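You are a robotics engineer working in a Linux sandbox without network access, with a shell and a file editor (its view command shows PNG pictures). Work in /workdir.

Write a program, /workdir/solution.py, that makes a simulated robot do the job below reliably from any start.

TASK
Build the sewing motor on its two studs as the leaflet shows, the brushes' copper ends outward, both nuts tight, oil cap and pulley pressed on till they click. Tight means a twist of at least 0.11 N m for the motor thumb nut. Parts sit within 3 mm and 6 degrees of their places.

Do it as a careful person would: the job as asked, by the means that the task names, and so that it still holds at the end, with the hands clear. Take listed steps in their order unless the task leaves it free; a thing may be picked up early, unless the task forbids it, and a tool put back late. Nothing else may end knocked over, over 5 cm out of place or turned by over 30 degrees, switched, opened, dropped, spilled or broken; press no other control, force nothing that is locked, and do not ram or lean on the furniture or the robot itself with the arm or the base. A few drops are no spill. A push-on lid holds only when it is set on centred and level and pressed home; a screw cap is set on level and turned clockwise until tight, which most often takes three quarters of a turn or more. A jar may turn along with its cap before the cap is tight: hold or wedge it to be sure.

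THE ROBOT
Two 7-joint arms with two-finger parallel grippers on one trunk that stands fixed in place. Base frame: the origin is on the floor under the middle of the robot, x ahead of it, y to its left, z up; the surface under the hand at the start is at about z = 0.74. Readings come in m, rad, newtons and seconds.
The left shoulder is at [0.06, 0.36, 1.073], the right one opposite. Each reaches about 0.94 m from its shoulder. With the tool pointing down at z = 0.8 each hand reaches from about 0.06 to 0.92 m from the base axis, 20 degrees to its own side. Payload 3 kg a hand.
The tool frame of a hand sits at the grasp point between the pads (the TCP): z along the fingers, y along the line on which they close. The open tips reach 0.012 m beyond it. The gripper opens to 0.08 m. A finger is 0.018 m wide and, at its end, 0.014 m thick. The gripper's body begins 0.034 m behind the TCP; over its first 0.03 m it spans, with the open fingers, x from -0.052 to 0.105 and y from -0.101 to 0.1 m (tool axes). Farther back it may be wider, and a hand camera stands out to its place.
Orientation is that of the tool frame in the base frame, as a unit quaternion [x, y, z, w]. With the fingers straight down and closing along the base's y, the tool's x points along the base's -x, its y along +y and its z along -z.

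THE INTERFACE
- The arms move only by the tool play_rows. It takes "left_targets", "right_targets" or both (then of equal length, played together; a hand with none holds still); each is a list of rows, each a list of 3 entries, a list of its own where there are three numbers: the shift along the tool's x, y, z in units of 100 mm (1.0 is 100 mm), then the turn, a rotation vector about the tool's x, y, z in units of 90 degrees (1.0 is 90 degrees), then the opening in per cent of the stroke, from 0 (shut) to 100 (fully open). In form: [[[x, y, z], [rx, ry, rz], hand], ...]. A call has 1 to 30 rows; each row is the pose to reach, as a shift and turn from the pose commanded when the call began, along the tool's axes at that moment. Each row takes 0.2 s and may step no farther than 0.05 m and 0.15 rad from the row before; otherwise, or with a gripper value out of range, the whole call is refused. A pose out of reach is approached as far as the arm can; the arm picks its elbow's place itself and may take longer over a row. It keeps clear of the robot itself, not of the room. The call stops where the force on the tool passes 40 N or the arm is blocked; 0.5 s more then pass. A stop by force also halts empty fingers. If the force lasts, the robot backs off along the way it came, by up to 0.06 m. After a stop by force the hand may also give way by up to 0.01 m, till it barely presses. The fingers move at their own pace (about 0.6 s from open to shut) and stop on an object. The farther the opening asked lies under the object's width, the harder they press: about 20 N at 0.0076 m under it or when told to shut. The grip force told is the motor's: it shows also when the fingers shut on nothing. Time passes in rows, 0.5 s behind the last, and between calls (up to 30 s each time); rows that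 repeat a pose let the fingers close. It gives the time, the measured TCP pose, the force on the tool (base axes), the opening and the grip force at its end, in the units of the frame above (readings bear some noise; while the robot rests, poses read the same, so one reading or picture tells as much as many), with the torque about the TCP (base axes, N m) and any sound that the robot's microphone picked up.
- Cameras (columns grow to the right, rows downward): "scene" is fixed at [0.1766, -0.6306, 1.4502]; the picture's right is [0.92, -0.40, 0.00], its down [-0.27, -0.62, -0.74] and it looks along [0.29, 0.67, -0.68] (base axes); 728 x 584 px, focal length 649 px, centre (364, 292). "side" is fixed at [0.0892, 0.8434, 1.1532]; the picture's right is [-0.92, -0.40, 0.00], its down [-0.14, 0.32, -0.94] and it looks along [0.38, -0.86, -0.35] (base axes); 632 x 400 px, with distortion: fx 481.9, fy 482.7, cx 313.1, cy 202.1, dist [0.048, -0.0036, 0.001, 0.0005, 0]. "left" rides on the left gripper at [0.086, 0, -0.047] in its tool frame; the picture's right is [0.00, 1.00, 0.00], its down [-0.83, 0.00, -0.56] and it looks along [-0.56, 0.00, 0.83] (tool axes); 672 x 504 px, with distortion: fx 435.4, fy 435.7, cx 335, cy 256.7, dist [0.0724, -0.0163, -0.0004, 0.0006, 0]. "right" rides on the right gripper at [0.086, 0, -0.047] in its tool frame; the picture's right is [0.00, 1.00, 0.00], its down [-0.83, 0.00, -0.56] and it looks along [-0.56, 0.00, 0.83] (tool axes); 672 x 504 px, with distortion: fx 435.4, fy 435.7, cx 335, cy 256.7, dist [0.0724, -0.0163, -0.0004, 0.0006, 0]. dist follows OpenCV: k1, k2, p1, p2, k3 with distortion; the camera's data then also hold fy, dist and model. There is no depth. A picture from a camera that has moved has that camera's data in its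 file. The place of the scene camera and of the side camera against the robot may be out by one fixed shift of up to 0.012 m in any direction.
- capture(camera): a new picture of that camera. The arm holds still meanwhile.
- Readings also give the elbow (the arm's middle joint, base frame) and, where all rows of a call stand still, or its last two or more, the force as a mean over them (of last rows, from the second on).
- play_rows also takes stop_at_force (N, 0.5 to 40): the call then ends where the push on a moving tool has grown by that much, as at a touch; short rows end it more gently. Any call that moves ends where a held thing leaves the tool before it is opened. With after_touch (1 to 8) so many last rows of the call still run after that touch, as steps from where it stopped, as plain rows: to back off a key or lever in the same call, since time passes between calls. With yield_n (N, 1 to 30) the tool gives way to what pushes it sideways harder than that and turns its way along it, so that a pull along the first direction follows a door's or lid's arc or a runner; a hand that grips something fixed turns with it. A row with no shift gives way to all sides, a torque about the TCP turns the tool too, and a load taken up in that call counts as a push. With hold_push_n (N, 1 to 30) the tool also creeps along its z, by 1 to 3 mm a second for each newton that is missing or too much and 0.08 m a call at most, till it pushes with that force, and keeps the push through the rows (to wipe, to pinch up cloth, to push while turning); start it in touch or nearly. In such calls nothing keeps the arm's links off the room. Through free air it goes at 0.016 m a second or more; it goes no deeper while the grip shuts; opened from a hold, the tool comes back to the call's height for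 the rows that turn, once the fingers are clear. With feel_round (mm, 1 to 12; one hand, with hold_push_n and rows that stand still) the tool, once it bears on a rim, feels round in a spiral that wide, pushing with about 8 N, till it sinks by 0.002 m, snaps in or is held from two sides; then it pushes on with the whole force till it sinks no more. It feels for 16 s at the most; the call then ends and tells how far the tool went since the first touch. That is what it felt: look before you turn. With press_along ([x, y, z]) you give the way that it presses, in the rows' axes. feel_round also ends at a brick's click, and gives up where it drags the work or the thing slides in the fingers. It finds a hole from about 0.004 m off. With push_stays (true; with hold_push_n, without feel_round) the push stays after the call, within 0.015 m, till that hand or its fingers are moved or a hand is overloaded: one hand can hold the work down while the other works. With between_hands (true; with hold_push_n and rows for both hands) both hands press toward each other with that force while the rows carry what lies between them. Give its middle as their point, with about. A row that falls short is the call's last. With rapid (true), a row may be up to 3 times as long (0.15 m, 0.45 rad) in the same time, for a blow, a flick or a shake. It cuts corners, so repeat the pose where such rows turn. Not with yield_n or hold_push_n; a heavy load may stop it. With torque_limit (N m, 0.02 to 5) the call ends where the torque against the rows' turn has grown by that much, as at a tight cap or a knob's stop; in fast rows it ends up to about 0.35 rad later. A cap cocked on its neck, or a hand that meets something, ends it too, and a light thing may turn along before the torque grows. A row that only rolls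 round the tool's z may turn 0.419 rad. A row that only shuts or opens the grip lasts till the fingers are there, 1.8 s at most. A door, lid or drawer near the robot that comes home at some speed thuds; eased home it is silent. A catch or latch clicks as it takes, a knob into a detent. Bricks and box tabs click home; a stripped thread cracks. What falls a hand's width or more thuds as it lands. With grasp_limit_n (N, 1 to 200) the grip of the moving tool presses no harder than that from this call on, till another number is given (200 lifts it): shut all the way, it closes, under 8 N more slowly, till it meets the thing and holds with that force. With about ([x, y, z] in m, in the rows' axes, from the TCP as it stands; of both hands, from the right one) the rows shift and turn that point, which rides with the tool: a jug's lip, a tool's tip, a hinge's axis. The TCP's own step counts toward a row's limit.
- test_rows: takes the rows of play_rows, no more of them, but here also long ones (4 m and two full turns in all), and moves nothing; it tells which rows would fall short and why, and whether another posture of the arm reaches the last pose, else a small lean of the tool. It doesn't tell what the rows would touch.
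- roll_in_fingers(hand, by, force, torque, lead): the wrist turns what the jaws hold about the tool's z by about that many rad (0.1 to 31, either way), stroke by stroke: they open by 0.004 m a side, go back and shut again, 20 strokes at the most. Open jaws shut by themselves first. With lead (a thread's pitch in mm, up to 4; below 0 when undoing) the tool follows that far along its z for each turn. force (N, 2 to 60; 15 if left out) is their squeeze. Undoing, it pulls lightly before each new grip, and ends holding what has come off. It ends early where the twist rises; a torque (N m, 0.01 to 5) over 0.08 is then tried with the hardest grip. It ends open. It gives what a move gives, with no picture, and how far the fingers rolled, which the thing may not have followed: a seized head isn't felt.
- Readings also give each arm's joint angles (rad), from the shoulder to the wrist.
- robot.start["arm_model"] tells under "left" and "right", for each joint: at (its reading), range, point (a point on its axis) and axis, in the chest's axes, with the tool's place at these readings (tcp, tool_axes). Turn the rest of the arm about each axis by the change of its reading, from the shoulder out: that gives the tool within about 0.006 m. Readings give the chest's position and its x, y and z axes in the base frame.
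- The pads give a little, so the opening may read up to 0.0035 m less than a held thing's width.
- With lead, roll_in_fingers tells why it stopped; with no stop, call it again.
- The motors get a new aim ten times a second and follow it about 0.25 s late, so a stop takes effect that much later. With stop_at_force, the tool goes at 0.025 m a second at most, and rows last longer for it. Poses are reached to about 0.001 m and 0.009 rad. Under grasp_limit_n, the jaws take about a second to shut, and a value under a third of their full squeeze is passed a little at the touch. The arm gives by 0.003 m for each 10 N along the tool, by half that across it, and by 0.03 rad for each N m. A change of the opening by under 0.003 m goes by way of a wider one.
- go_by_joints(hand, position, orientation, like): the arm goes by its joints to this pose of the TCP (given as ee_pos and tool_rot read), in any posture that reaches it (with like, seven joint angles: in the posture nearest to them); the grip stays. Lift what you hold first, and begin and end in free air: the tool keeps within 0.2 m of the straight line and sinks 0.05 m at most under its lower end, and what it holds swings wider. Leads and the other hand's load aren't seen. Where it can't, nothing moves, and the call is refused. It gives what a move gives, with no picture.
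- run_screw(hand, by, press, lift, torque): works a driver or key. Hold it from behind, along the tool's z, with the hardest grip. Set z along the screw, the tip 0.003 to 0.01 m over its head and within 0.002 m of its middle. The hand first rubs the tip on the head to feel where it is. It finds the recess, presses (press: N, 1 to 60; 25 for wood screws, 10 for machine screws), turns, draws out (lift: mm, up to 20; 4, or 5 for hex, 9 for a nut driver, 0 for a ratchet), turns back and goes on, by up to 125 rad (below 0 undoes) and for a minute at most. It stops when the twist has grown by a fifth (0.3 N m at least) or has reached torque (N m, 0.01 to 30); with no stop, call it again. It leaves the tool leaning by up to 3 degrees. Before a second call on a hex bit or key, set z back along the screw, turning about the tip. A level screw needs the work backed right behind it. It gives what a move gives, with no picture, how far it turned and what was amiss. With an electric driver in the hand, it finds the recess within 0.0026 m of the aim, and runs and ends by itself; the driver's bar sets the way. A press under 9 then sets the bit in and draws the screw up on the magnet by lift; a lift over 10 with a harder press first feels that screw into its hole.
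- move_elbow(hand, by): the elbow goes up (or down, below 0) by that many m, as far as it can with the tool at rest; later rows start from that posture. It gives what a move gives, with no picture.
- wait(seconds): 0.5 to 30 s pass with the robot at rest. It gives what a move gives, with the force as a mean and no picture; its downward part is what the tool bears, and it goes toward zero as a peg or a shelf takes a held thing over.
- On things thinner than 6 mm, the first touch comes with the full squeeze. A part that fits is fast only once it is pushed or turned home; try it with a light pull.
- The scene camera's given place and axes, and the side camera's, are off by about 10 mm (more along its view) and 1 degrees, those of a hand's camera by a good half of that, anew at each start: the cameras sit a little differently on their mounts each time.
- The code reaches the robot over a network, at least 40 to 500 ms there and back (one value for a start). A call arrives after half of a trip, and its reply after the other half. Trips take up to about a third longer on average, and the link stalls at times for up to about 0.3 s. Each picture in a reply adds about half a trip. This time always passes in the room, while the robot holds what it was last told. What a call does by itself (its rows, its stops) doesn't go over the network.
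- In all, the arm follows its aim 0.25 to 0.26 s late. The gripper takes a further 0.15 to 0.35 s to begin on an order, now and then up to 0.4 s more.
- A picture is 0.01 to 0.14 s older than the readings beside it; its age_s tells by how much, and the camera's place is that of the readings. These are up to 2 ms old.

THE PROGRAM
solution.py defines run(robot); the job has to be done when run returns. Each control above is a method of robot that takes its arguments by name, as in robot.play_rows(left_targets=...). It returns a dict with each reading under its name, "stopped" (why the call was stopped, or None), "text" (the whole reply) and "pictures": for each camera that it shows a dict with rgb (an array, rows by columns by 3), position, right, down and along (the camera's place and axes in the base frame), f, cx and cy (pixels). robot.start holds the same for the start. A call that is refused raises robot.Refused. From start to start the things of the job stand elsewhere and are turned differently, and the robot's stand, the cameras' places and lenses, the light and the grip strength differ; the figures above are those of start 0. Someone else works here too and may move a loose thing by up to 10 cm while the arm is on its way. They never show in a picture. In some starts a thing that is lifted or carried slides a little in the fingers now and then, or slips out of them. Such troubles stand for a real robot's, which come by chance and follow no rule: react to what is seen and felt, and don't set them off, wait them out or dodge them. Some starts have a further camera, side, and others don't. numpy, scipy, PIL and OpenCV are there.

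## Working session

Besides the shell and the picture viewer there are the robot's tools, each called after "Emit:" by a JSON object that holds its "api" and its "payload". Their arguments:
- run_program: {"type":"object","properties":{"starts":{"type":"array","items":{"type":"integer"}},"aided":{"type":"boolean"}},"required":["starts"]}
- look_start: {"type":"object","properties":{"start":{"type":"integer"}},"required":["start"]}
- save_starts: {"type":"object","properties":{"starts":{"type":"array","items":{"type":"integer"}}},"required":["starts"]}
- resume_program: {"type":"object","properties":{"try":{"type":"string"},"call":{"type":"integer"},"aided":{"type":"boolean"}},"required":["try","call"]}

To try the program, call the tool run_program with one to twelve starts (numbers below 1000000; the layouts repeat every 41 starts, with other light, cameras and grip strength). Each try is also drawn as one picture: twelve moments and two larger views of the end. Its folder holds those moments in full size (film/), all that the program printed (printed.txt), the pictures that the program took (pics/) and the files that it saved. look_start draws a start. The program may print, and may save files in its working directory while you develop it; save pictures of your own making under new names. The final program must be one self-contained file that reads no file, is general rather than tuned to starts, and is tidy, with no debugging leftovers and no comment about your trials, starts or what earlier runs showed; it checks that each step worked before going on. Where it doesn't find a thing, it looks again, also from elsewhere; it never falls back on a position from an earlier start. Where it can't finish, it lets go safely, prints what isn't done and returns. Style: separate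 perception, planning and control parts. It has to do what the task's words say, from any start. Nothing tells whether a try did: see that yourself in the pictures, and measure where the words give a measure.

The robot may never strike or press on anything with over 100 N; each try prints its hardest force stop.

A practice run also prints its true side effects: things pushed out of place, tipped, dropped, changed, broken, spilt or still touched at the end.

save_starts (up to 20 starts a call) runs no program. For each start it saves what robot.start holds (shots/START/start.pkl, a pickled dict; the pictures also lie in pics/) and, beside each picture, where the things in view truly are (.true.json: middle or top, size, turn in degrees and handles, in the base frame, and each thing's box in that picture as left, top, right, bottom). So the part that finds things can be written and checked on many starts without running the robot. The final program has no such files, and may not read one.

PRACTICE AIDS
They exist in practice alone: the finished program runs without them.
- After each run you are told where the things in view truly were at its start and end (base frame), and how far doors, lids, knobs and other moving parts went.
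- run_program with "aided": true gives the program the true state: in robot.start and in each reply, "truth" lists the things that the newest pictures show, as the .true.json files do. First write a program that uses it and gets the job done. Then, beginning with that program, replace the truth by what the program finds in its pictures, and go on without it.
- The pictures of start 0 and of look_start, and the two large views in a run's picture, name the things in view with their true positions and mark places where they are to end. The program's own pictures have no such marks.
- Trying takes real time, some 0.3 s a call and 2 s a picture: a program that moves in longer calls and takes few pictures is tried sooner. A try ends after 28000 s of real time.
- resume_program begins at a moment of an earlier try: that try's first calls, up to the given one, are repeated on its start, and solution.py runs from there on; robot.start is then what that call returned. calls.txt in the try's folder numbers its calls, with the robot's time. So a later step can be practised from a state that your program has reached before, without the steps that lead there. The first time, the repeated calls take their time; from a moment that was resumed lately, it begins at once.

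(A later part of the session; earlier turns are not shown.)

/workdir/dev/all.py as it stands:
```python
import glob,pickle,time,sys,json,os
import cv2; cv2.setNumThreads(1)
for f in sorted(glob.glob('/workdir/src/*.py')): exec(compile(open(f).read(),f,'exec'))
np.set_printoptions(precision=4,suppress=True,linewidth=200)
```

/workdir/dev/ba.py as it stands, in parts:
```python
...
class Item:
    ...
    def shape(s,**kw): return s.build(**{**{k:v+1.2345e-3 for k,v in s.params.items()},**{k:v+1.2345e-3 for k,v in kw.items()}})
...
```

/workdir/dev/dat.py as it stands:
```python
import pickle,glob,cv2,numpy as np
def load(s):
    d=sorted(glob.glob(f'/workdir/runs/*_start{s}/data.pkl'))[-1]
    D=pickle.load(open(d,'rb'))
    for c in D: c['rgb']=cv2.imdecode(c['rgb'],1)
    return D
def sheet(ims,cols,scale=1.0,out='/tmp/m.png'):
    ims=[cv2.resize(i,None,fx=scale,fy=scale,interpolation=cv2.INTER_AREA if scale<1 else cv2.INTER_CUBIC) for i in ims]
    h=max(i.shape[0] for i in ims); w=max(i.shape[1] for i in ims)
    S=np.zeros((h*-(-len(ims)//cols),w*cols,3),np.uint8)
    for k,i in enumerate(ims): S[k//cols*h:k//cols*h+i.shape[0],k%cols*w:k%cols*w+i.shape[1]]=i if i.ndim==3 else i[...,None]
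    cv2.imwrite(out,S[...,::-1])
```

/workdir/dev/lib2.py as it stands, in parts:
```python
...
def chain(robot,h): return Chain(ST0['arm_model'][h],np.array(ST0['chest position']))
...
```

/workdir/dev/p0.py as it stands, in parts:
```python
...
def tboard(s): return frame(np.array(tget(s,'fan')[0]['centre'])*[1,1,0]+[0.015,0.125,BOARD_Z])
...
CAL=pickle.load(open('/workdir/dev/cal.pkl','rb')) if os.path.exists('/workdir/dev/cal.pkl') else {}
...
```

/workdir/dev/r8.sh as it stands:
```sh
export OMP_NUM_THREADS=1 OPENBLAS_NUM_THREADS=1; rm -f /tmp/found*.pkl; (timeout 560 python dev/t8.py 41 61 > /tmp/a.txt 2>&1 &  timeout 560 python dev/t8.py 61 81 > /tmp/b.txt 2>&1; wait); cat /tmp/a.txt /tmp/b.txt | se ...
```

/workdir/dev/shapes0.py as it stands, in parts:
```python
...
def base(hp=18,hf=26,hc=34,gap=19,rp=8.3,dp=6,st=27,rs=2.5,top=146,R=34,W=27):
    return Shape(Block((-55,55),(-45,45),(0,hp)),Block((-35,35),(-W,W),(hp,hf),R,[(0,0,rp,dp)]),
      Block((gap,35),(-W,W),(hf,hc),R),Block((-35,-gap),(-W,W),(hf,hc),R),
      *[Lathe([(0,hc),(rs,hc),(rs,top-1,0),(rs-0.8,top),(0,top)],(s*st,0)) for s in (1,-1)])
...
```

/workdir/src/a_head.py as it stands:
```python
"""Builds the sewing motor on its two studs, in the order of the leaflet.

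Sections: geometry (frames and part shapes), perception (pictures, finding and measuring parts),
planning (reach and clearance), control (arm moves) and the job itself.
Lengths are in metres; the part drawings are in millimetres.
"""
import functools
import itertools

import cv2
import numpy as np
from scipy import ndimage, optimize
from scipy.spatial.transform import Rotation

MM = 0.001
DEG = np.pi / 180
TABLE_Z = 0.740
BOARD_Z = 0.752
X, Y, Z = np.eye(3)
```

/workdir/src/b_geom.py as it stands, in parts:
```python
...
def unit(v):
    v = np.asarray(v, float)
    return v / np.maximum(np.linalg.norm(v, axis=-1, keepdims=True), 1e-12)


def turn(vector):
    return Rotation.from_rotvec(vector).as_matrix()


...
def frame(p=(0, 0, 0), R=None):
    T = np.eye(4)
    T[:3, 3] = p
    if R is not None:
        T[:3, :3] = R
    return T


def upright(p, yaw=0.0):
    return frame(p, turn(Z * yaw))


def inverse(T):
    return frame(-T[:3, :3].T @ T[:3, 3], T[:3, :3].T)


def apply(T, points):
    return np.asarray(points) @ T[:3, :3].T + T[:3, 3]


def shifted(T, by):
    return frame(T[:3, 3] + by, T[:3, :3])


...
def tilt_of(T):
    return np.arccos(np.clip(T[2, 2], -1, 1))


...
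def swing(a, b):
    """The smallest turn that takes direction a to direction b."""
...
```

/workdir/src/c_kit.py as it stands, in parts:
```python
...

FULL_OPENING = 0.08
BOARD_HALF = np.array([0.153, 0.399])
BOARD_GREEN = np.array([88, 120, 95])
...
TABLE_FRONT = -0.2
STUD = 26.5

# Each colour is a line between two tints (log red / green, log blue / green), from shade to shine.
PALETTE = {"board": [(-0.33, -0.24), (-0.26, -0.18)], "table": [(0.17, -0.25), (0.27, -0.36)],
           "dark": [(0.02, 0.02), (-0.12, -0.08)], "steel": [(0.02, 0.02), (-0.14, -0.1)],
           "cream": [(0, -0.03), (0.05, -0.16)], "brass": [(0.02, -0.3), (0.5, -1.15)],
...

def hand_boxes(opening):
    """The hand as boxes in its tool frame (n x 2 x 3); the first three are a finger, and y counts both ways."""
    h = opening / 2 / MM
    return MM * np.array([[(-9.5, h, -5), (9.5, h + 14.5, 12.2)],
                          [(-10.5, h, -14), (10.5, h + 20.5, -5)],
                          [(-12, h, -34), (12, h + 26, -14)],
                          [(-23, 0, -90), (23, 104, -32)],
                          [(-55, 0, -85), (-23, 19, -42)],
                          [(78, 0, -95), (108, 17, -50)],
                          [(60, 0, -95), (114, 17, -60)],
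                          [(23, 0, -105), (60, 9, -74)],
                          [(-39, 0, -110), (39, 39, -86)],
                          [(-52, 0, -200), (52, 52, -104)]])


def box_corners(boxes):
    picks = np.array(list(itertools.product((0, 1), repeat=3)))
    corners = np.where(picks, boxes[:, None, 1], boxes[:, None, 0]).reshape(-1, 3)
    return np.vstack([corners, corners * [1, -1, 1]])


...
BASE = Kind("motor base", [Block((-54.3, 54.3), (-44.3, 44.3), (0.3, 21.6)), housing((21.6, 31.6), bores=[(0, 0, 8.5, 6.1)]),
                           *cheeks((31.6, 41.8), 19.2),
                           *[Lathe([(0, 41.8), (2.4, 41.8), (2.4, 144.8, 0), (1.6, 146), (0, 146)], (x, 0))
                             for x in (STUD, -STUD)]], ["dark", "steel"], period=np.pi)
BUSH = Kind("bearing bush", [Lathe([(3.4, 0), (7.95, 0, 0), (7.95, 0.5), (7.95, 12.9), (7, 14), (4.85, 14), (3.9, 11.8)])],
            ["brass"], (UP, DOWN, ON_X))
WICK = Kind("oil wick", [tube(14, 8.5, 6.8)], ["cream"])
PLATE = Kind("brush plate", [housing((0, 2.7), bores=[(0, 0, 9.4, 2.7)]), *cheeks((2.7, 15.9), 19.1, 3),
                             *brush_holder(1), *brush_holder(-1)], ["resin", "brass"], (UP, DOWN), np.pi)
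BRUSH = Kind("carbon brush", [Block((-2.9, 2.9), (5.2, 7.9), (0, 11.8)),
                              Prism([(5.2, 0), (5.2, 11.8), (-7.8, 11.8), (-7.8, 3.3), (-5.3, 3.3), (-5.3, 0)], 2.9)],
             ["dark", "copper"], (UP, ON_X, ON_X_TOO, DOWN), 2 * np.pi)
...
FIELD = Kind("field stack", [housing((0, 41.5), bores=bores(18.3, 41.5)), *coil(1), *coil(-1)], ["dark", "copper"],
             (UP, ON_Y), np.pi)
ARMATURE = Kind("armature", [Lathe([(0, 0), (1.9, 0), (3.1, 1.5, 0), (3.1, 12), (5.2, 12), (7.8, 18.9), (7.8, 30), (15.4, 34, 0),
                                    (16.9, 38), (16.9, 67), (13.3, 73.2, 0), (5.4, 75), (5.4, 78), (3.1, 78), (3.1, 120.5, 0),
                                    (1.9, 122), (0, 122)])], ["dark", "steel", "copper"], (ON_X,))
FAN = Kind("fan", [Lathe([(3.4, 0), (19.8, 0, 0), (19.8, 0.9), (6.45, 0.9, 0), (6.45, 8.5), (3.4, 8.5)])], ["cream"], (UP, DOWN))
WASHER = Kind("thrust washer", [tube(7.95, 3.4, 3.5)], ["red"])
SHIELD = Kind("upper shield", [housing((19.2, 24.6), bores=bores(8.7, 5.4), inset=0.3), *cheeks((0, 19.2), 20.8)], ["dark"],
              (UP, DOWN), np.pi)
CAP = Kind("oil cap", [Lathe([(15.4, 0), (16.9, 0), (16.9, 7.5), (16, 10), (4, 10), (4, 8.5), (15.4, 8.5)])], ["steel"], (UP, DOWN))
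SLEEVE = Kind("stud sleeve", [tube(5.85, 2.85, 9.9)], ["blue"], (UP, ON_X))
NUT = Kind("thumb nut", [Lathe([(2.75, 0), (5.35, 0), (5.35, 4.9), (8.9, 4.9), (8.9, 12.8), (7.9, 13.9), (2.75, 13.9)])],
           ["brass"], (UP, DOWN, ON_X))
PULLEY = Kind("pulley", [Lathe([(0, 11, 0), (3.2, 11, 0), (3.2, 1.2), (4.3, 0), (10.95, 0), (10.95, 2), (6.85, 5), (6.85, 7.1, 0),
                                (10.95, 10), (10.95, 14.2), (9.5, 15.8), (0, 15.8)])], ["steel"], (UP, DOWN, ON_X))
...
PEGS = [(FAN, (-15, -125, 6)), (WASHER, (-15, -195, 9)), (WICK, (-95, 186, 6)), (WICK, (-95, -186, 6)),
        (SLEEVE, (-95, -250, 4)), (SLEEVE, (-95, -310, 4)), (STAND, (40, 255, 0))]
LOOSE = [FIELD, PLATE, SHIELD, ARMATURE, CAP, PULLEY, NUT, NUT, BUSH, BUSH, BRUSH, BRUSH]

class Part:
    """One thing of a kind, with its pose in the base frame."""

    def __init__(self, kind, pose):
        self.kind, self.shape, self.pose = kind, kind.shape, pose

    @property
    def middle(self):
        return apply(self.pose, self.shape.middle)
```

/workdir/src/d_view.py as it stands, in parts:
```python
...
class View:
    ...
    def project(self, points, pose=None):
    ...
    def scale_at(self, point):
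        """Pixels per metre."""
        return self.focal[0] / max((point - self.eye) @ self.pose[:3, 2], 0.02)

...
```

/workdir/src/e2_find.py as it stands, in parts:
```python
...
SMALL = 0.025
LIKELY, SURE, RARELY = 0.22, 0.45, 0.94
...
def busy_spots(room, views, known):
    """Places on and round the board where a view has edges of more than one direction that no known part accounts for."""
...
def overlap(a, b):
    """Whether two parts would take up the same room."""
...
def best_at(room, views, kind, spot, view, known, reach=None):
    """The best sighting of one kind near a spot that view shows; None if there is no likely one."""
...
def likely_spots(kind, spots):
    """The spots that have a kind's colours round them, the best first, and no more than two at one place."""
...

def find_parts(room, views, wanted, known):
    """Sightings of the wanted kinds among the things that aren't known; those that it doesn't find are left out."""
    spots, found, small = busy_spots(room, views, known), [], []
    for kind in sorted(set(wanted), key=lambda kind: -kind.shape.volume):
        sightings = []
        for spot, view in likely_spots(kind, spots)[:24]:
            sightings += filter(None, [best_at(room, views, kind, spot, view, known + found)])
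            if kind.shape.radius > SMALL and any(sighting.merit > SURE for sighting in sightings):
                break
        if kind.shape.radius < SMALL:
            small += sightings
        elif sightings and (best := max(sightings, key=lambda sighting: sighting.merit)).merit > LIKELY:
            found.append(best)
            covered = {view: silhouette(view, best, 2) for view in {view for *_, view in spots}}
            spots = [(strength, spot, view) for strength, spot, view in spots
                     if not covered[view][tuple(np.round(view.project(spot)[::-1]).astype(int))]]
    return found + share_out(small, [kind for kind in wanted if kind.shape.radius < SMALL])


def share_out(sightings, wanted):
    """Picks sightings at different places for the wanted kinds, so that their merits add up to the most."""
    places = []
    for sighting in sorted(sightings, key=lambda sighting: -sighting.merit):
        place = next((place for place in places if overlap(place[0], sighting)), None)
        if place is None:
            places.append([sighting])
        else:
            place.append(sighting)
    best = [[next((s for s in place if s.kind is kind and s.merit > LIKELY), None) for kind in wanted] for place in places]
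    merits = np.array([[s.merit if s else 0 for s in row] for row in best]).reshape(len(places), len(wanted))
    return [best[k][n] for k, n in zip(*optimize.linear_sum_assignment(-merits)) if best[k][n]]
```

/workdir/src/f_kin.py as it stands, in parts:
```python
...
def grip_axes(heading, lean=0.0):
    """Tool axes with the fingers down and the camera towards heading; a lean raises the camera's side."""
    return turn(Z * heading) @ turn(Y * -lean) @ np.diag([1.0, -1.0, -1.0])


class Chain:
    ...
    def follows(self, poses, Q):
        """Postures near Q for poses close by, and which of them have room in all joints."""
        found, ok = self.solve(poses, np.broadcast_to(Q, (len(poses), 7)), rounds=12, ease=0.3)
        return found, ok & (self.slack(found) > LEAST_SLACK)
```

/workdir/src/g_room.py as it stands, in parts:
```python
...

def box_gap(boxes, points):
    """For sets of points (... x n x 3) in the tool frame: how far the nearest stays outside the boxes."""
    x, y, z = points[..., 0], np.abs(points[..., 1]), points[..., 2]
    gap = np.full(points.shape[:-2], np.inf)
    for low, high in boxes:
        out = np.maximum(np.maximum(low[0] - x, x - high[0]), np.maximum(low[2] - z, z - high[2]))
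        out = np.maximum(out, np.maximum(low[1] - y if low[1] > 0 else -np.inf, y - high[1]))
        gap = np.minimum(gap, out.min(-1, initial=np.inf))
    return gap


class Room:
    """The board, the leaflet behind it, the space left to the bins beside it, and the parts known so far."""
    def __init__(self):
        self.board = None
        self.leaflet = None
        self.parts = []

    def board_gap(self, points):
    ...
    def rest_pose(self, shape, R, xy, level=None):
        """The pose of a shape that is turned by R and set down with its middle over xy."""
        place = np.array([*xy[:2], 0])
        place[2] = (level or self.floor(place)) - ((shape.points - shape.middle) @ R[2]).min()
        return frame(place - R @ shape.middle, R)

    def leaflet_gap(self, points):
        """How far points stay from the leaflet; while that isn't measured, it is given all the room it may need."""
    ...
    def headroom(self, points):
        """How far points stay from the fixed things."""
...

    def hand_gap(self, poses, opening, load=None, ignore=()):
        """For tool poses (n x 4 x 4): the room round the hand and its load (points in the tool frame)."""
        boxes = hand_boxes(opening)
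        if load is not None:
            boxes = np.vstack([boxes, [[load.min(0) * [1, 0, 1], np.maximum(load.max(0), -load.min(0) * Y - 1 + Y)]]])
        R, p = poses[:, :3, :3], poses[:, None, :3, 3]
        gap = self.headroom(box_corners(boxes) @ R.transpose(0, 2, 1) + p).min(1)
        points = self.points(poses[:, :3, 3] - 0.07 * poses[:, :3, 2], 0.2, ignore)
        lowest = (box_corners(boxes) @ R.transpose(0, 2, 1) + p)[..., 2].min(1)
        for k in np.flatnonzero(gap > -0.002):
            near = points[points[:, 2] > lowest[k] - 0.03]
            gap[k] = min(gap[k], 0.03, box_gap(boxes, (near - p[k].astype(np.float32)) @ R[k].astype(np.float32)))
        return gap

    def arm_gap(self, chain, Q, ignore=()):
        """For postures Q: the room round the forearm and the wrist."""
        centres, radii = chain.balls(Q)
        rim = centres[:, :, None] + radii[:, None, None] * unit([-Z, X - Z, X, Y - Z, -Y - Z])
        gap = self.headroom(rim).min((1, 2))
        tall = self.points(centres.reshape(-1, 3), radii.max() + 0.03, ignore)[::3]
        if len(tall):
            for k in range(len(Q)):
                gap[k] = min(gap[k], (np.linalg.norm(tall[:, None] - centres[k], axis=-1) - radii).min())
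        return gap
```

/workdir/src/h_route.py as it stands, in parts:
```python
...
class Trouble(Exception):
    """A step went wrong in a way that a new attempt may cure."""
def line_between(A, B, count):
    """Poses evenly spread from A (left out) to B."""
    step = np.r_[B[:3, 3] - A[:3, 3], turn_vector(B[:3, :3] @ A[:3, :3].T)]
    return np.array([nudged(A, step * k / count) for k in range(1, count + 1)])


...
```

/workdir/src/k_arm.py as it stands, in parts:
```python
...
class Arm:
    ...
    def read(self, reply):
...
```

```bash
cd /workdir; python - <<'E'
p='/workdir/src/e2_find.py'; s=open(p).read()
a=s.index('def find_parts('); b=s.index('def share_out(')
s=s[:a]+'''def find_parts(room, views, wanted, known):
    """Sightings of the wanted kinds among the things that aren't known; those that it doesn't find are left out."""
    spots, found, small = busy_spots(room, views, known), [], []
    for kind in sorted(set(wanted), key=lambda kind: -kind.shape.volume):
        rivals = [other for other in wanted if other in look_alikes(kind)]
        taken = [s for s in small if s.merit > SURE + 0.1 and s.kind not in rivals]
        sightings, sure = [], []
        for spot, view in likely_spots(kind, spots)[:24]:
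            if len(sure) < len(rivals) and not any(covers(s, view, spot) for s in sure + taken):
                sighting = best_at(room, views, kind, spot, view, known + found)
                if sighting and sighting.merit > LIKELY:
                    sightings.append(sighting)
                    sure += [sighting] * bool(sighting.merit > SURE and not any(overlap(sighting, s) for s in sure))
        if kind.shape.radius < SMALL:
            small += sightings
        elif sightings:
            found.append(max(sightings, key=lambda sighting: sighting.merit))
            spots = [(strength, spot, view) for strength, spot, view in spots if not covers(found[-1], view, spot)]
    return found + share_out(small, [kind for kind in wanted if kind.shape.radius < SMALL])


def covers(part, view, spot):
    """Whether, in a view, a part accounts for what is seen at spot."""
    gaps = np.linalg.norm(view.project(apply(part.pose, part.shape.skin)) - view.project(spot), axis=1)
    return gaps.min() < 0.003 * view.scale_at(spot)


'''+s[b:]
open(p,'w').write(s)
p='/workdir/src/c_kit.py'; s=open(p).read()
s=s.replace('''

class Part:''','''

def look_alikes(kind):
    return next((group for group in ([BUSH, NUT], [CAP, PULLEY]) if kind in group), [kind])


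class Part:''')
open(p,'w').write(s)
E
top -bn1 | head -12 | cut -c1-100; sed -i 's/timeout 560/timeout 1500/g' dev/r8.sh; (bash dev/r8.sh > /tmp/r8.txt 2>&1 &)
```

```text
top - 00:05:53 up  5:57,  0 users,  load average: 0.13, 1.09, 1.35
Tasks: 74 total, 1 running, 73 sleep, 0 d-sleep, 0 stopped, 0 zombie
%Cpu(s):  0.0 us,  4.4 sy,  0.0 ni, 93.3 id,  2.2 wa,  0.0 hi,  0.0 si,  0.0 st 
MiB Mem :   3987.3 total,   3819.9 free,    266.4 used,     50.1 buff/cache     
MiB Swap:      0.0 total,      0.0 free,      0.0 used.   3720.9 avail Mem 

  PID USER      PR  NI    VIRT    RES    SHR S  %CPU  %MEM     TIME+ COMMAND
    1 root      10 -10   67496  13224   9816 S   0.0   0.3   1:48.62 process_a+
    2 root      20   0       0      0      0 S   0.0   0.0   0:00.00 kthreadd
    3 root      20   0       0      0      0 S   0.0   0.0   0:00.00 pool_work+
    4 root       0 -20       0      0      0 I   0.0   0.0   0:00.00 kworker/R+
    5 root       0 -20       0      0      0 I   0.0   0.0   0:00.00 kworker/R+
```

```bash
cd /workdir; cat > src/i_grip.py <<'E'


# ======================================================================================
# Planning: how to take a part, and where to set it down
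# ======================================================================================

HOVER = 0.05
STAND_DEPTH = 12 * MM


class Pinch:
    """Two opposite faces that the fingers may close on, and the places of touch midway between them (part frame)."""

    def __init__(self, azimuth, width, along, heights):
        self.azimuth, self.width = azimuth * DEG, width * MM
        self.across = turn(Z * self.azimuth) @ Y
        self.touch = apply(upright((0, 0, 0), self.azimuth), MM * np.array([(x, 0, z) for x in along for z in heights]))


def all_round(width, *bands, azimuths=range(0, 180, 15)):
    return [Pinch(azimuth, width, [0], np.concatenate([np.arange(low, high + 0.1) for low, high in bands])) for azimuth in azimuths]


def flats_and_ends(along, flats, ends):
    return [Pinch(0, 53.8, along, flats)] + all_round(67.8, ends, azimuths=range(50, 131, 20))


# The first pinch of a kind is the one by which it is fitted; for round parts they all are alike.
PINCHES = {BUSH: all_round(15.9, (0.7, 12.7)), WICK: all_round(28, (0.4, 6.4)), FAN: all_round(39.6, (0.3, 7.3)),
           WASHER: all_round(15.9, (0.2, 3.2)), CAP: all_round(33.8, (0.4, 7.4)), SLEEVE: all_round(11.7, (0.4, 9.4)),
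           NUT: all_round(17.8, (5, 12.8)), PULLEY: all_round(21.9, (0, 2), (10, 14)), ARMATURE: all_round(33.8, (40, 62)),
           PLATE: flats_and_ends((-3, 0, 3), (0.5, 2, 4, 6), (0.5, 15.5)),
           FIELD: flats_and_ends((-8, -4, 0, 4, 8), range(12, 41, 4), (12, 41)),
           SHIELD: flats_and_ends((-8, -4, 0, 4, 8), (19.5, 22, 24.5), (4, 24)),
           BRUSH: [Pinch(0, 15.7, (-2.8, -1, 1, 2.8), (3.5, 5.5, 7.5, 9.5, 11.5)), Pinch(90, 5.8, (-4, -2, 0, 2, 4), range(1, 12, 2))]}


class Hold:
    """How the tool sits on a part (in the part's frame), the width between the pads, and how the part is to be set down."""

    def __init__(self, tool, width, cost=0.0, down=None):
        self.tool, self.width, self.cost, self.down = tool, width, cost, down


class Stop:
    """A tool pose to go to, the pose from which it is approached (hover), and the arm's posture there."""

    def __init__(self, index, pose, hover, posture, opening, cost):
        self.index, self.pose, self.hover, self.posture, self.opening, self.cost = index, pose, hover, posture, opening, cost


class Transfer:
    """One arm takes a part; it then fits it, or (with put) sets it down at the pose down."""

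    def __init__(self, arm, part, hold, pick, put=None, down=None):
        self.arm, self.part, self.hold, self.pick, self.put, self.down = arm, part, hold, pick, put, down


def squared(part):
    """A part's pose; that of a round one turned about its axis so that its y is level."""
    if part.kind.period or tilt_of(part.pose) % np.pi < 0.5 * DEG:
        return part.pose
    return part.pose @ upright((0, 0, 0), np.arctan2(-part.pose[2, 1], -part.pose[2, 0]))


def stops(room, arm, poses, hovers, costs, widths, ignore=(), load=None):
    """Those of the poses that the arm reaches and that leave room for open fingers, roughly the best first."""
    poses, hovers, costs = np.array(poses), np.array(hovers), np.array(costs, float)
    costs[[room.fixed_gap(pose[None], hand_boxes(width + 4 * MM))[0] < 0.8 * MM for pose, width in zip(poses, widths)]] = np.inf
    usable = np.flatnonzero(np.isfinite(costs))
    if not len(usable):
        return
    Q, effort = arm.chain.postures(poses[usable], arm.joints)
    waiting = []
    for k in np.argsort(effort + costs[usable])[:np.isfinite(effort).sum()]:
        index, cost = usable[k], effort[k] + costs[usable[k]]
        while waiting and waiting[0].cost <= cost:
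            yield waiting.pop(0)
        path = np.array([poses[index], *line_between(poses[index], hovers[index], 4)])
        gaps = {}
        for opening in np.minimum(widths[index] + np.array([14, 9, 4.5]) * MM, FULL_OPENING):
            if room.fixed_gap(path, hand_boxes(opening)).min() > 0.8 * MM:
                gaps[opening] = min(room.parts_gap(path, hand_boxes(opening, load), ignore).min(), (opening - widths[index]) / 2)
                if gaps[opening] > 4.4 * MM:
                    break
        opening = max(gaps, key=gaps.get, default=None)
        if opening and gaps[opening] > 1 * MM:
            postures, ok = arm.chain.follows(path, Q[k])
            if ok.all() and room.arm_gap(arm.chain, postures[[0, -1]], ignore).min() > 0:
                tight = 0.6 * max(0, 5 - gaps[opening] / MM)
                waiting = sorted(waiting + [Stop(index, poses[index], hovers[index], postures[-1], opening, cost + tight)],
                                 key=lambda stop: stop.cost)
    yield from waiting


def picks(room, arm, part, holds, ignore=()):
    poses = [squared(part) @ hold.tool for hold in holds]
    return stops(room, arm, poses, [pose @ frame(Z * -HOVER) for pose in poses], [hold.cost for hold in holds],
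                 [hold.width for hold in holds], [part, *ignore])


def fitting_holds(step):
    """The holds by which a part can be fitted: straight from above."""
    pinches = PINCHES[step.kind][:1] if step.kind.period else PINCHES[step.kind]
    return [Hold(frame(Z * (step.tips + FINGER_TIP), grip_axes(pinch.azimuth + half)) @ frame(X * -step.lead), step.width or pinch.width)
            for pinch in pinches for half in (0, np.pi)]


def seat_stops(room, arm, motor, step):
    """For the two headings along the studs' line (seat frame: 0 or half a turn): how the arm gets to the seat, if at all."""
    found = {}
    for half, hold in enumerate(fitting_holds(step)[:2]):
        pose = motor.seat(step) @ hold.tool
        pose[2, 3] = max(pose[2, 3], LOWEST_BETWEEN_STUDS)
        hover = pose.copy()
        hover[2, 3] = STUD_TOP + step.tips + FINGER_TIP + 0.027
        stop = next(stops(room, arm, [pose], [hover], [0], [hold.width], motor.parts), None)
        if stop and step.kind is NUT:
            rolled = np.array([pose @ upright((0, 0, 0), roll) for roll in np.linspace(-STROKE, STROKE, 5) / 2])
            postures, ok = arm.chain.follows(rolled, stop.posture)
            clear = room.hand_gap(rolled, stop.opening, ignore=motor.parts).min() > 0.002
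            stop = stop if ok.all() and clear and room.arm_gap(arm.chain, postures, motor.parts).min() > 0 else None
        if stop:
            found[half] = stop
    return found


def plan_fitting(room, seats, step, part, ignore=()):
    """The best way to take a part so that it can go straight to its seat; seats has each arm's seat_stops."""
    if tilt_of(part.pose) > 50 * DEG:
        return None
    plans = []
    for arm, reached in seats.items():
        holds = [hold for k, hold in enumerate(fitting_holds(step)) if reached and (step.kind is not BRUSH or k in reached)]
        pick = next(picks(room, arm, part, holds, ignore), None) if holds else None
        if pick:
            cost = pick.cost + min(stop.cost for stop in reached.values()) + 0.7 * arm.parked
            plans.append((cost, Transfer(arm, part, holds[pick.index], pick)))
    return min(plans, key=lambda plan: plan[0], default=(0, None))[1]


def turns_for(part, pinch):
    """How a part may be turned about a pinch to be set down: upright, or on its side if it is upside down.

    It may be let go somewhat short of that, to settle by itself. Gives (angle, cost) pairs.
    """
    up = squared(part)[2, :3]
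    angle = np.arctan2(np.cross(up, Z) @ pinch.across, up[2])
    if abs(angle) < 50 * DEG:
        return [(0, 0)]
    shorts = (0,) if part.kind is ARMATURE else (0, 7, 14, 21)
    if abs(angle) < 135 * DEG:
        return [(np.sign(angle) * short * DEG, short / 5) for short in shorts]
    sides = [side for side in (1, -1) for rest in part.kind.rests if abs(rest[2, 2]) < 0.5
             and (not part.kind.period or turn(pinch.across * side * np.pi / 2)[2] @ rest[2] > 0.9)]
    return [(side * (90 + short) * DEG, short / 7) for side in sides for short in shorts]


def seat_pads(room, part, pinch, axes, down, lift):
    """Where the pads cover most of a pinch while the tips clear the ground, both as the part lies and as it is set down."""
    pose, centre = squared(part), pinch.touch.mean(0)
    grid = np.array(list(itertools.product(np.arange(-8, 8.1, 1), [0], np.arange(-20, 2, 0.5)))) * MM
    touch = ((pinch.touch - centre) @ axes)[None] - grid[:, None]
    covered = (np.abs(touch[..., 0]) < 7.5 * MM) & (touch[..., 2] > -4 * MM) & (touch[..., 2] < FINGER_TIP - 0.6 * MM)
    spans = [np.where(covered, touch[..., k], -1).max(1) - np.where(covered, touch[..., k], 1).min(1) for k in (0, 2)]
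    span = np.where(covered.any(1), np.hypot(*spans), 0)
    tips = centre + (grid[:, None] + box_corners(hand_boxes(pinch.width + 9 * MM)[:1])) @ axes.T
    clear = (room.headroom(apply(pose, tips)).min(1) > 1.1 * MM) & ((tips @ down[2]).min(1) + lift > (part.shape.points @ down[2]).min() + 0.6 * MM)
    merit = np.where(clear & (span > 3 * MM), np.minimum(span, 0.012) - 0.25 * np.abs(grid[:, 0]) - 0.05 * np.abs(grid[:, 2] + 0.004), -1)
    k = merit.argmax()
    return (frame(centre + axes @ grid[k], axes), 250 * (0.012 - merit[k])) if merit[k] > 0 else None


def shifting_holds(room, part):
    """The holds by which a part can be set down elsewhere, standing better than it does now."""
    holds, R = [], squared(part)[:3, :3]
    tall = part.kind is ARMATURE
    for pinch in PINCHES[part.kind]:
        level = abs((R @ pinch.across)[2])
        if level > (0.47 if part.kind.period else 0.03):
            continue
        for sign, lean in itertools.product((1, -1), np.array([0, 15, -12, -20, -29, 30, 39, 47]) * DEG):
            y = sign * pinch.across
            z = unit(-R[2] + (R[2] @ y) * y)
            axes = np.c_[np.cross(y, z), y, z] @ turn(Y * lean)
            for angle, cost in turns_for(part, pinch):
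                down = turn(pinch.across * angle)
                put_lean = np.arctan2((down @ axes)[2, 0], -(down @ axes)[2, 2])
                if (-42 if tall else -30.5) * DEG < put_lean < (79 if tall else 48.5) * DEG:
                    seated = seat_pads(room, part, pinch, axes, down, STAND_DEPTH if tall else 0)
                    if seated:
                        holds.append(Hold(seated[0], pinch.width, seated[1] + cost + abs(lean) + abs(put_lean) + 2 * level, down))
    return holds


def free_spots(room, part, motor, arms):
    """A few places on the board with room round them, within easy reach of the arms."""
    x, y = np.meshgrid(*[np.arange(0.05 - half, half - 0.045, 0.02) for half in BOARD_HALF])
    spots = apply(room.board, np.c_[x.ravel(), y.ravel(), 0 * x.ravel()])
    cost = 2 * np.linalg.norm(spots - motor.base.middle, axis=1) + 25 * np.maximum(0.13 - room.leaflet_gap(spots), 0)
    for other in room.parts:
        gap = np.linalg.norm((spots - other.middle)[:, :2], axis=1) - other.footprint - part.footprint
        wanted = 0.11 if other.top > BOARD_Z + 0.06 else 0.05
        cost += np.where(gap < 0.015, np.inf, 40 * np.maximum(wanted - gap, 0))
    for arm in arms:
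        cost += 20 * np.maximum(np.abs(np.linalg.norm((spots - arm.chain.pivots[0])[:, :2], axis=1) - 0.54) - 0.12, 0)
    chosen = []
    for spot in spots[np.argsort(cost)[:np.isfinite(cost).sum()]]:
        if len(chosen) < 4 and all(np.linalg.norm(spot - other) > 0.05 for other in chosen):
            chosen.append(spot)
    return chosen


def plan_put(room, arm, part, hold, spots, then=lambda down: True):
    """Where to set down a part that is held so: (stop, the part's pose there) or None; then has to agree to that pose."""
    yaws = np.arange(0, 360, 30) * DEG
    if part.kind is ARMATURE:
        downs = [upright(room.stand.pose[:3, 3] + Z * (room.stand.shape.high[2] - STAND_DEPTH), yaw) for yaw in yaws]
    else:
        downs = [room.rest_pose(part.shape, turn(Z * yaw) @ hold.down, spot) for spot in spots for yaw in yaws]
    poses = [shifted(down @ hold.tool, Z * 0.5 * MM) for down in downs]
    options = stops(room, arm, poses, [shifted(pose, Z * 0.04) for pose in poses], 0.4 * (np.arange(len(poses)) // len(yaws)),
                    [hold.width] * len(poses), [part])
    for stop in itertools.islice(options, 4):
        if then(downs[stop.index]):
            return stop, downs[stop.index]
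    return None


def plan_shift(room, arms, motor, part, fitters=(), then=lambda down: True, ignore=()):
    """A way to take a part and set it down where it stands upright and free (the armature: in its stand)."""
    holds = shifting_holds(room, part)
    streams = [zip(picks(room, arm, part, holds, ignore), itertools.repeat(arm)) for arm in arms] if holds else []
    for pick, arm in itertools.islice(heapq.merge(*streams, key=lambda option: option[0].cost), 12):
        spots = free_spots(room, part, motor, [arm] if arm in fitters else [arm, *fitters[:1]])
        put = plan_put(room, arm, part, holds[pick.index], spots, then) if spots else None
        if put:
            return Transfer(arm, part, holds[pick.index], pick, *put)
    return None


def plan_step(room, arms, motor, step, part):
    """The next transfer towards fitting a part: straight to its seat, else to a better place, else clearing its neighbour away."""
    seats = {arm: seat_stops(room, arm, motor, step) for arm in arms}
    fitters = [arm for arm in arms if seats[arm]]
    if not fitters:
        raise Trouble("no arm reaches the motor")

    def fits_from(down):
        return tilt_of(down) > 50 * DEG or plan_fitting(room, seats, step, Part(part.kind, settled(room, part.shape, down)), [part])

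    plan = plan_fitting(room, seats, step, part) or plan_shift(room, arms, motor, part, fitters, fits_from)
    near = sorted((other for other in room.parts if other is not part and other.kind in PINCHES and other not in motor.parts),
                  key=lambda other: np.linalg.norm(other.middle - part.middle) - other.shape.radius)
    for other in near[:3] if plan is None else ():
        if plan_fitting(room, seats, step, part, [other]) or plan_shift(room, arms, motor, part, fitters, fits_from, [other]):
            plan = plan or plan_shift(room, arms, motor, other)
    if plan is None:
        raise Trouble("no way to take the %s" % part.kind.name)
    return plan


def settled(room, shape, down):
    """How a shape that is let go at a slant will come to lie."""
    if tilt_of(down) < 0.5 * DEG:
        return down
    axis = down[:3, 2]
    wanted = Z if axis[2] > 0.6 else axis * [1, 1, 0]
    return room.rest_pose(shape, swing(axis, wanted) @ down[:3, :3], apply(down, shape.middle))
E
python - <<'E'
p='/workdir/src/a_head.py'; s=open(p).read(); s=s.replace('import itertools','import heapq\nimport itertools'); open(p,'w').write(s)
p='/workdir/src/c_kit.py'; s=open(p).read()
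s=s.replace('''def hand_boxes(opening):
    """The hand as boxes in its tool frame (n x 2 x 3); the first three are a finger, and y counts both ways."""
    h = opening / 2 / MM
''','''def hand_boxes(opening, load=None):
    """The hand and its load (points) as boxes in the tool frame (n x 2 x 3); the first three are a finger, and y counts both ways."""
    if load is not None:
        return np.vstack([hand_boxes(opening), [[load.min(0) * [1, 0, 1], [load[:, 0].max(), np.abs(load[:, 1]).max(), load[:, 2].max()]]]])
    h = opening / 2 / MM
''').replace("FULL_OPENING = 0.08\n","FULL_OPENING, FINGER_TIP = 0.08, 0.012\n")
s=s.replace("STUD = 26.5\n","STUD = 26.5\nSTUD_TOP = BOARD_Z + 0.146\nLOWEST_BETWEEN_STUDS = BOARD_Z + 0.0585\nSTROKE = 100 * DEG\n")
s+='''
    @property
    def top(self):
        return apply(self.pose, self.shape.points)[:, 2].max()

    @property
    def footprint(self):
        """How far it reaches from its middle, seen from above."""
        return np.linalg.norm((apply(self.pose, self.shape.points) - self.middle)[:, :2], axis=1).max()


class Step:
    """One part of the leaflet, with heights in millimetres over the board.

    seat is where its underside belongs, and entry how high that is when it begins to slip over or into something.
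    The fingertips hold it tips over its underside, and lead ahead of the tool's middle, which keeps the hand off the studs.
    """

    def __init__(self, name, kind, seat, entry, tips, yaw=0, lead=0, width=0):
        self.name, self.kind, self.seat, self.entry = name, kind, upright(np.array(seat) * MM, yaw * DEG), BOARD_Z + entry * MM
        self.tips, self.lead, self.width = tips * MM, lead * MM, width * MM


STEPS = [Step("lower bush", BUSH, (0, 0, 25), 31.6, 9.5, lead=0.7),
         Step("lower wick", WICK, (0, 0, 31.6), 39, 2.3, lead=0.7),
         Step("brush plate", PLATE, (0, 0, 42), 146, 1.2, lead=0.7),
         Step("first brush", BRUSH, (0, 17, 44.8), 48.7, 5.5, lead=0.7),
         Step("second brush", BRUSH, (0, -17, 44.8), 48.7, 5.5, yaw=180, lead=0.7),
         Step("field stack", FIELD, (0, 0, 58), 146, 22, lead=0.7),
         Step("armature", ARMATURE, (0, 0, 27), 100, 99, width=6.2),
         Step("fan", FAN, (0, 0, 104.8), 149, 0.5),
         Step("thrust washer", WASHER, (0, 0, 113.6), 149, 0.3),
         Step("upper shield", SHIELD, (0, 0, 100), 146, 13),
         Step("upper bush", BUSH, (0, 0, 118.5), 149, 8),
         Step("upper wick", WICK, (0, 0, 125), 132.5, 1.2),
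         Step("oil cap", CAP, (0, 0, 125), 149, 2.5),
         Step("first sleeve", SLEEVE, (STUD, 0, 125), 146, 3),
         Step("second sleeve", SLEEVE, (-STUD, 0, 125), 146, 3),
         Step("first nut", NUT, (STUD, 0, 135), 146, 5),
         Step("second nut", NUT, (-STUD, 0, 135), 146, 5),
         Step("pulley", PULLEY, (0, 0, 137), 149, 6)]


class Motor:
    """The base and what has been fitted on it."""

    def __init__(self, base):
        self.base, self.parts = base, [base]

    def seat(self, step):
        return self.base.pose @ step.seat

    def move_to(self, pose):
        change = pose @ inverse(self.base.pose)
        for part in self.parts:
            part.pose = change @ part.pose
'''
open(p,'w').write(s)
p='/workdir/src/g_room.py'; s=open(p).read()
a=s.index('    def hand_gap('); b=s.index('    def arm_gap(')
s=s[:a]+'''    def fixed_gap(self, poses, boxes):
        """For tool poses (n x 4 x 4): the room between the boxes of the hand and the fixed things."""
        corners = box_corners(boxes) @ poses[:, :3, :3].transpose(0, 2, 1) + poses[:, None, :3, 3]
        gap = self.headroom(corners).min(1)
        for k in np.flatnonzero((corners[..., 2].min(1) < BOARD_Z) & (gap > 0)):
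            gap[k] = min(gap[k], box_gap(boxes, apply(inverse(poses[k]) @ self.board, BOARD_RIM)))
        return gap

    def parts_gap(self, poses, boxes, ignore=()):
        """For tool poses: the room between the boxes of the hand and the parts, up to 0.03."""
        R, p = poses[:, :3, :3].astype(np.float32), poses[:, None, :3, 3].astype(np.float32)
        points = self.points(poses[:, :3, 3] - 0.07 * poses[:, :3, 2], 0.2, ignore)
        lowest = (box_corners(boxes) @ R.transpose(0, 2, 1) + p)[..., 2].min(1)
        return np.array([min(0.03, box_gap(boxes, (points[points[:, 2] > lowest[k] - 0.03] - p[k]) @ R[k])) for k in range(len(poses))])

    def hand_gap(self, poses, opening, load=None, ignore=()):
        """For tool poses: the room round the hand and its load (points in the tool frame)."""
        boxes = hand_boxes(opening, load)
        gap = self.fixed_gap(poses, boxes)
        return np.minimum(gap, self.parts_gap(poses, boxes, ignore)) if gap.min() > -0.002 else gap

'''+s[b:]
s=s.replace("        self.leaflet = None\n","        self.leaflet = None\n        self.stand = None\n")
s=s.replace('''def box_gap(''','''BOARD_RIM = np.vstack([np.linspace(np.r_[BOARD_HALF * a, 0], np.r_[BOARD_HALF * b, 0], 300)
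                       for a, b in zip([(1, 1), (1, -1), (-1, -1), (-1, 1)], [(1, -1), (-1, -1), (-1, 1), (1, 1)])])


def box_gap(''',1)
open(p,'w').write(s)
E
cat /tmp/r8.txt | cut -c1-170; cat > dev/t12.py <<'E'
# planner test on found poses
exec(open('/workdir/dev/p0.py').read())
F=pickle.load(open('/workdir/dev/found.pkl','rb')); KN={k.name:k for k in LOOSE}
class R0:
    def __init__(s,k): s.start=pickle.load(open('/workdir/shots/0/start.pkl','rb'))
def scene(s):
    room=Room(); room.board=tboard(s); room.leaflet=F['leaflet',s]; motor=Motor(Part(BASE,CAL[s]['base']))
    room.parts=[motor.base]+[Part(k,room.board@frame(np.array(p)*MM)) for k,p in PEGS]; room.stand=room.parts[-1]
    room.parts+=[Part(KN[n],T) for n,T,m,r in F[s]]
    rb=R0(s); arms=[Arm(rb,h) for h in('left','right')]
    return room,motor,arms
def lean(T): return np.arctan2(T[2,0],-T[2,2])/DEG
if __name__=='__main__':
  for s in range(*map(int,sys.argv[1:])):
    room,motor,arms=scene(s); t=time.time(); out=[]
    for st in STEPS:
        c=[p for p in room.parts if p.kind is st.kind and p not in motor.parts]
        if not c: out.append('MISSING '+st.name); continue
        part=min(c,key=lambda p:tilt_of(p.pose))
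        for n in range(5):
            try: pl=plan_step(room,arms,motor,st,part)
            except Trouble as e: out.append('**%s: %s'%(st.name,e)); break
            pl.arm.joints=pl.pick.posture
            if pl.put is None:
                if pl.pick.cost>3.5 or pl.pick.opening-pl.hold.width<0.008: out.append('(%s c%.1f o%.0f)'%(st.name,pl.pick.cost,1e3*(pl.pick.opening-pl.hold.width)))
                break
            out.append('%s[%s %s t%.0f l%.0f>%.0f d%.0f c%.0f]'%('' if pl.part is part else 'BLOCK',pl.part.kind.name.split()[-1],pl.arm.side[0],tilt_of(pl.part.pose)/DEG,lean(pl.pick.pose),lean(pl.put.pose),tilt_of(pl.down)/DEG,pl.pick.cost))
            pl.part.pose=settled(room,pl.part.shape,pl.down)
        part.pose=motor.seat(st); motor.parts.append(part)
    print(s,'%.0fs'%(time.time()-t),' '.join(out),flush=True)
E
```

```text
(no output)
```

```bash
cd /workdir; cat /tmp/r8.txt | cut -c1-170; ls runs/017_start0 runs/016_start0; tail -n 22 runs/016_start0/printed.txt | cut -c1-260; echo; head -n 12 runs/017_start0/printed.txt | cut -c1-260;  tail -n 22 runs/017_start0/printed.txt | cut -c1-260
```

```text
runs/016_start0:
calls.txt
film
film.png
looks.pkl
pics
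printed.txt
solution.py

runs/017_start0:
calls.txt
film
film.png
looks.pkl
pics
printed.txt
solution.py
18 z152.5 h-50 w17.0 [-2.  0.  1.] -0.01 t912
19 z152.4 h-50 w16.7 [ 1.  1. -1.] -0.05 t918
20 z152.5 h-50 w16.9 [-3.  1.  0.] 0.02 t926
21 z152.2 h33 w17.3 [1. 2. 1.] -0.03 t931 stopped in row 4 (right hand): the torque grew by the amount
fine z152.1 h27 w17.4 [-0.  1. -0.] 0.06 t939
fine z152.1 h24 w17.4 [-0. -0.  0.] 0.08 t941
fine z152.1 h21 w17.4 [-0.  0. -0.] 0.06 t943
fine z152.1 h18 w17.4 [-0.  2.  0.] 0.08 t944
fine z152.1 h15 w17.2 [ 0. -0.  0.] 0.0 t946
fine z152.1 h12 w17.2 [0. 0. 0.] 0.03 t948
fine z152.3 h27 w17.4 [-0. -0.  0.] 0.01 t956
fine z152.3 h24 w17.4 [ 0. -0. -0.] 0.05 t957
fine z152.3 h21 w17.4 [-0.  0.  0.] 0.08 t959
fine z152.3 h18 w17.4 [ 1.  0. -0.] 0.05 t961
fine z152.3 h15 w17.4 [-0.  1. -1.] 0.08 t963
fine z152.3 h12 w17.4 [-0. -0. -0.] 0.07 t964
fine z152.5 h27 w17.1 [ 1. -0.  1.] 0.01 t972
fine z152.5 h24 w17.0 [ 0. -0. -0.] 0.05 t974
fine z152.5 h21 w17.3 [ 0.  0. -0.] 0.06 t976
fine z152.5 h18 w17.3 [-0. -1.  0.] 0.07 t978
fine z152.5 h15 w17.4 [0. 1. 0.] -0.01 t979
fine z152.5 h12 w17.4 [-0. -0. -1.] 0.09 t981

a z156.5 h-50 w17.3 20.0 t785 [(60.0, 0.825), (-83.0, 0.899)]
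0 z155.8 h-50 w17.0 20.1 t794  [(60.0, 0.825), (76.0, 0.898)]
1 z155.8 h-50 w17.5 20.0 t804  [(60.0, 0.825), (-125.0, 0.898)]
2 z154.4 h-50 w17.0 20.0 t812  [(60.0, 0.825), (34.0, 0.897)]
3 z154.9 h-50 w17.2 19.7 t821  [(60.0, 0.825), (-166.0, 0.897)]
4 z154.1 h-50 w16.6 19.8 t830  [(60.0, 0.825), (-7.0, 0.896)]
5 z154.1 h-50 w17.4 20.1 t840  [(60.0, 0.825), (153.0, 0.896)]
6 z153.6 h-50 w17.3 19.6 t849  [(60.0, 0.825), (-48.0, 0.895)]
7 z153.4 h-50 w17.4 19.8 t858  [(60.0, 0.825), (111.0, 0.895)]
8 z153.2 h-50 w17.4 19.9 t867  [(60.0, 0.825), (-89.0, 0.895)]
9 z152.4 h-50 w17.3 20.1 t882 0.006 [(60.0, 0.825), (70.0, 0.894)]
10 z152.0 h-50 w17.1 20.5 t897 -0.01 [(60.0, 0.825), (-73.0, 0.894)]
fine40 z151.6 h29 w17.3 20.2 t933 0.004 [(60.0, 0.825), (-79.0, 0.894)]
fine40 z151.7 h21 w17.0 20.1 t941 0.022 [(60.0, 0.825), (-80.0, 0.894)]
fine40 z151.7 h13 w17.0 20.3 t949 0.028 [(60.0, 0.825), (-80.0, 0.894)]
fine40 z151.7 h5 w17.1 19.8 t957 0.06 [(60.0, 0.825), (-80.0, 0.894)]
fine40 z151.7 h-3 w17.4 20.2 t965 0.022 [(60.0, 0.825), (-80.0, 0.894)]
fine40 z151.7 h-11 w17.2 20.0 t973 -0.022 [(60.0, 0.825), (-80.0, 0.894)]
fine40 z151.7 h-19 w17.1 20.1 t981 0.01 [(60.0, 0.825), (-80.0, 0.894)]
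fine40 z151.7 h-27 w17.2 20.1 t989 0.004 [(60.0, 0.825), (-81.0, 0.894)]
fine60 z151.8 h37 w17.4 20.0 t1003 0.02 [(60.0, 0.825), (-81.0, 0.894)]
fine60 z151.7 h29 w17.3 20.4 t1011 0.004 [(60.0, 0.825), (-81.0, 0.894)]
fine60 z151.7 h21 w16.9 20.0 t1019 0.024 [(60.0, 0.825), (-81.0, 0.894)]
fine60 z151.7 h13 w16.9 20.0 t1027 0.016 [(60.0, 0.825), (-81.0, 0.894)]
fine60 z151.7 h5 w17.4 20.1 t1035 0.022 [(60.0, 0.825), (-81.0, 0.894)]
fine60 z151.7 h-3 w17.5 19.9 t1043 0.03 [(60.0, 0.825), (-81.0, 0.894)]
fine60 z151.7 h-11 w17.3 20.2 t1051 -0.024 [(60.0, 0.825), (-82.0, 0.894)]
fine60 z151.7 h-19 w17.2 19.9 t1059 0.016 [(60.0, 0.825), (-82.0, 0.894)]
fine60 z151.7 h-27 w16.9 19.6 t1067 0.042 [(60.0, 0.825), (-82.0, 0.894)]
1pc z151.7 h0 w17.4 21.3 t1073
pulley lowered z153.8 w21.3 F [ 0.  2. -1.] stopped  ["right joints allow a turn about the tool's z of: [2.443, -4.014]", 'heard: snap']
pulley lowered z152.7 w21.3 F [-1.  1. 15.]  ["right joints allow a turn about the tool's z of: [2.967, -4.014]"]
pulley lowered z152.7 w21.3 F [-1.  1. 13.]  ["right joints allow a turn about the tool's z of: [2.967, -4.014]"]
pulley released z152.7 w30.3 F [-1.  1. -0.]  ["right joints allow a turn about the tool's z of: [2.443, -4.014]"]
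```

```bash
cd /workdir; cat runs/016_start0/solution.py | cut -c1-240; head -n 8 runs/016_start0/printed.txt | cut -c1-200; cat /tmp/a.txt /tmp/b.txt | wc -l
```

```text
exec(open('/workdir/dev/lib2.py').read())
def note(A): return [l[:60] for l in A.r['text'].split('\n') if not l.startswith(('left_','right_','chest','clock')) and 'allow' not in l]
def run(robot):
    B=Arm(robot,'right'); B.grip=0
    H=YAW+np.pi
    def roll(a,n,grip,hold=0,dz=0,pre=None,**kw):
        rows=[[[0,0,dz*k/n/100],[0,0,a*k/n/90],grip] for k in range(1,n+1)]; rows+=rows[-1:]*hold
        if pre is not None: rows=[[[0,0,0],[0,0,0],pre]]+rows
        B.read(robot.play_rows(right_targets=rows,**kw))
    def ang(): return np.degrees(wrap(np.arctan2(B.R[1,0],B.R[0,0])-H))
    def st(n): print(n,'z%.1f'%((B.p[2]-0.752)*1000),'h%.0f'%ang(),'w%.1f'%(B.w*1000),B.F.round(0),B.r['right_wrist_torque'][2],'t%.0f'%B.r['clock'],*note(B))
    def screw(tag,n,lim):
        for k in range(n):
            roll(ang()-50,5,30,pre=30); 
            if k%4==0: shot(B,tag+str(k))
            roll(100,10,0,pre=0,dz=0.25,torque_limit=lim); st(k)
            if B.r['stopped']: break
    B.sync(); B.move(B.cp-[0,0,0.008],step=0.002,stop_at_force=5); st('push')
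    roll(50,5,0,dz=0.2,torque_limit=0.08); st('a')
    screw('n1_',30,0.08)
    for k in range(3):
        roll(-1e-3+ang()-30,5,30,pre=30); shot(B,'tight%d'%k); roll(0,1,0)
        for j in range(6):
            roll(3,2,0,hold=2); st('fine')
            if abs(B.r['right_wrist_torque'][2])>0.12+0.04*k: break
    roll(ang(),5,30,pre=30); B.sync(); B.grip=30; check(B,'n1',0.13)
push z156.6 h0 w17.3 [-0.  0. -0.] 0.02 t784 stopped in row 4 (right hand): the force on the tool changed
a z156.5 h-50 w17.3 [ 0. -0. -0.] 0.01 t785
0 z155.7 h-50 w17.1 [-3.  1.  0.] 0.04 t794
1 z155.7 h-50 w17.1 [-2. -1.  0.] 0.0 t800
2 z155.6 h-50 w17.3 [-3.  1.  0.] -0.02 t806
3 z156.3 h-50 w17.2 [-3.  1. -1.] 0.01 t812
4 z155.4 h-50 w17.1 [-2.  1.  0.] 0.02 t820
5 z155.0 h-50 w16.9 [-3.  2.  0.] -0.02 t826
9
```

```bash
ps aux | grep t8 | head; cat /tmp/a.txt /tmp/b.txt | cut -c1-60
```

```text
agent     5062  0.0  0.0   7696  3216 ?        S    00:05   0:00 timeout 1500 python dev/t8.py 41 61
agent     5063  0.0  0.0   7696  3252 ?        S    00:05   0:00 timeout 1500 python dev/t8.py 61 81
agent     5143  0.0  0.0   4320  2580 ?        S    00:08   0:00 grep t8
41 38s 12 stack 0.65, armature 0.44, shield 0.59, plate 0.71
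42 23s 12 stack 0.67, armature 0.65, shield 0.55, plate 0.68
43 46s 12 stack 0.67, armature 0.45, shield 0.49, plate 0.66
44 38s 12 stack 0.34, armature 0.46, shield 0.68, plate 0.64
61 45s 11 stack 0.62, armature 0.46, shield 0.58, **plate 0.
62 28s 12 stack 0.71, armature 0.56, shield 0.67, plate 0.69
63 34s 12 stack 0.72, armature 0.48, shield 0.62, plate 0.62
64 23s 12 stack 0.74, armature 0.57, shield 0.61, plate 0.70
65 33s 12 stack 0.69, armature 0.48, shield 0.53, plate 0.68
```

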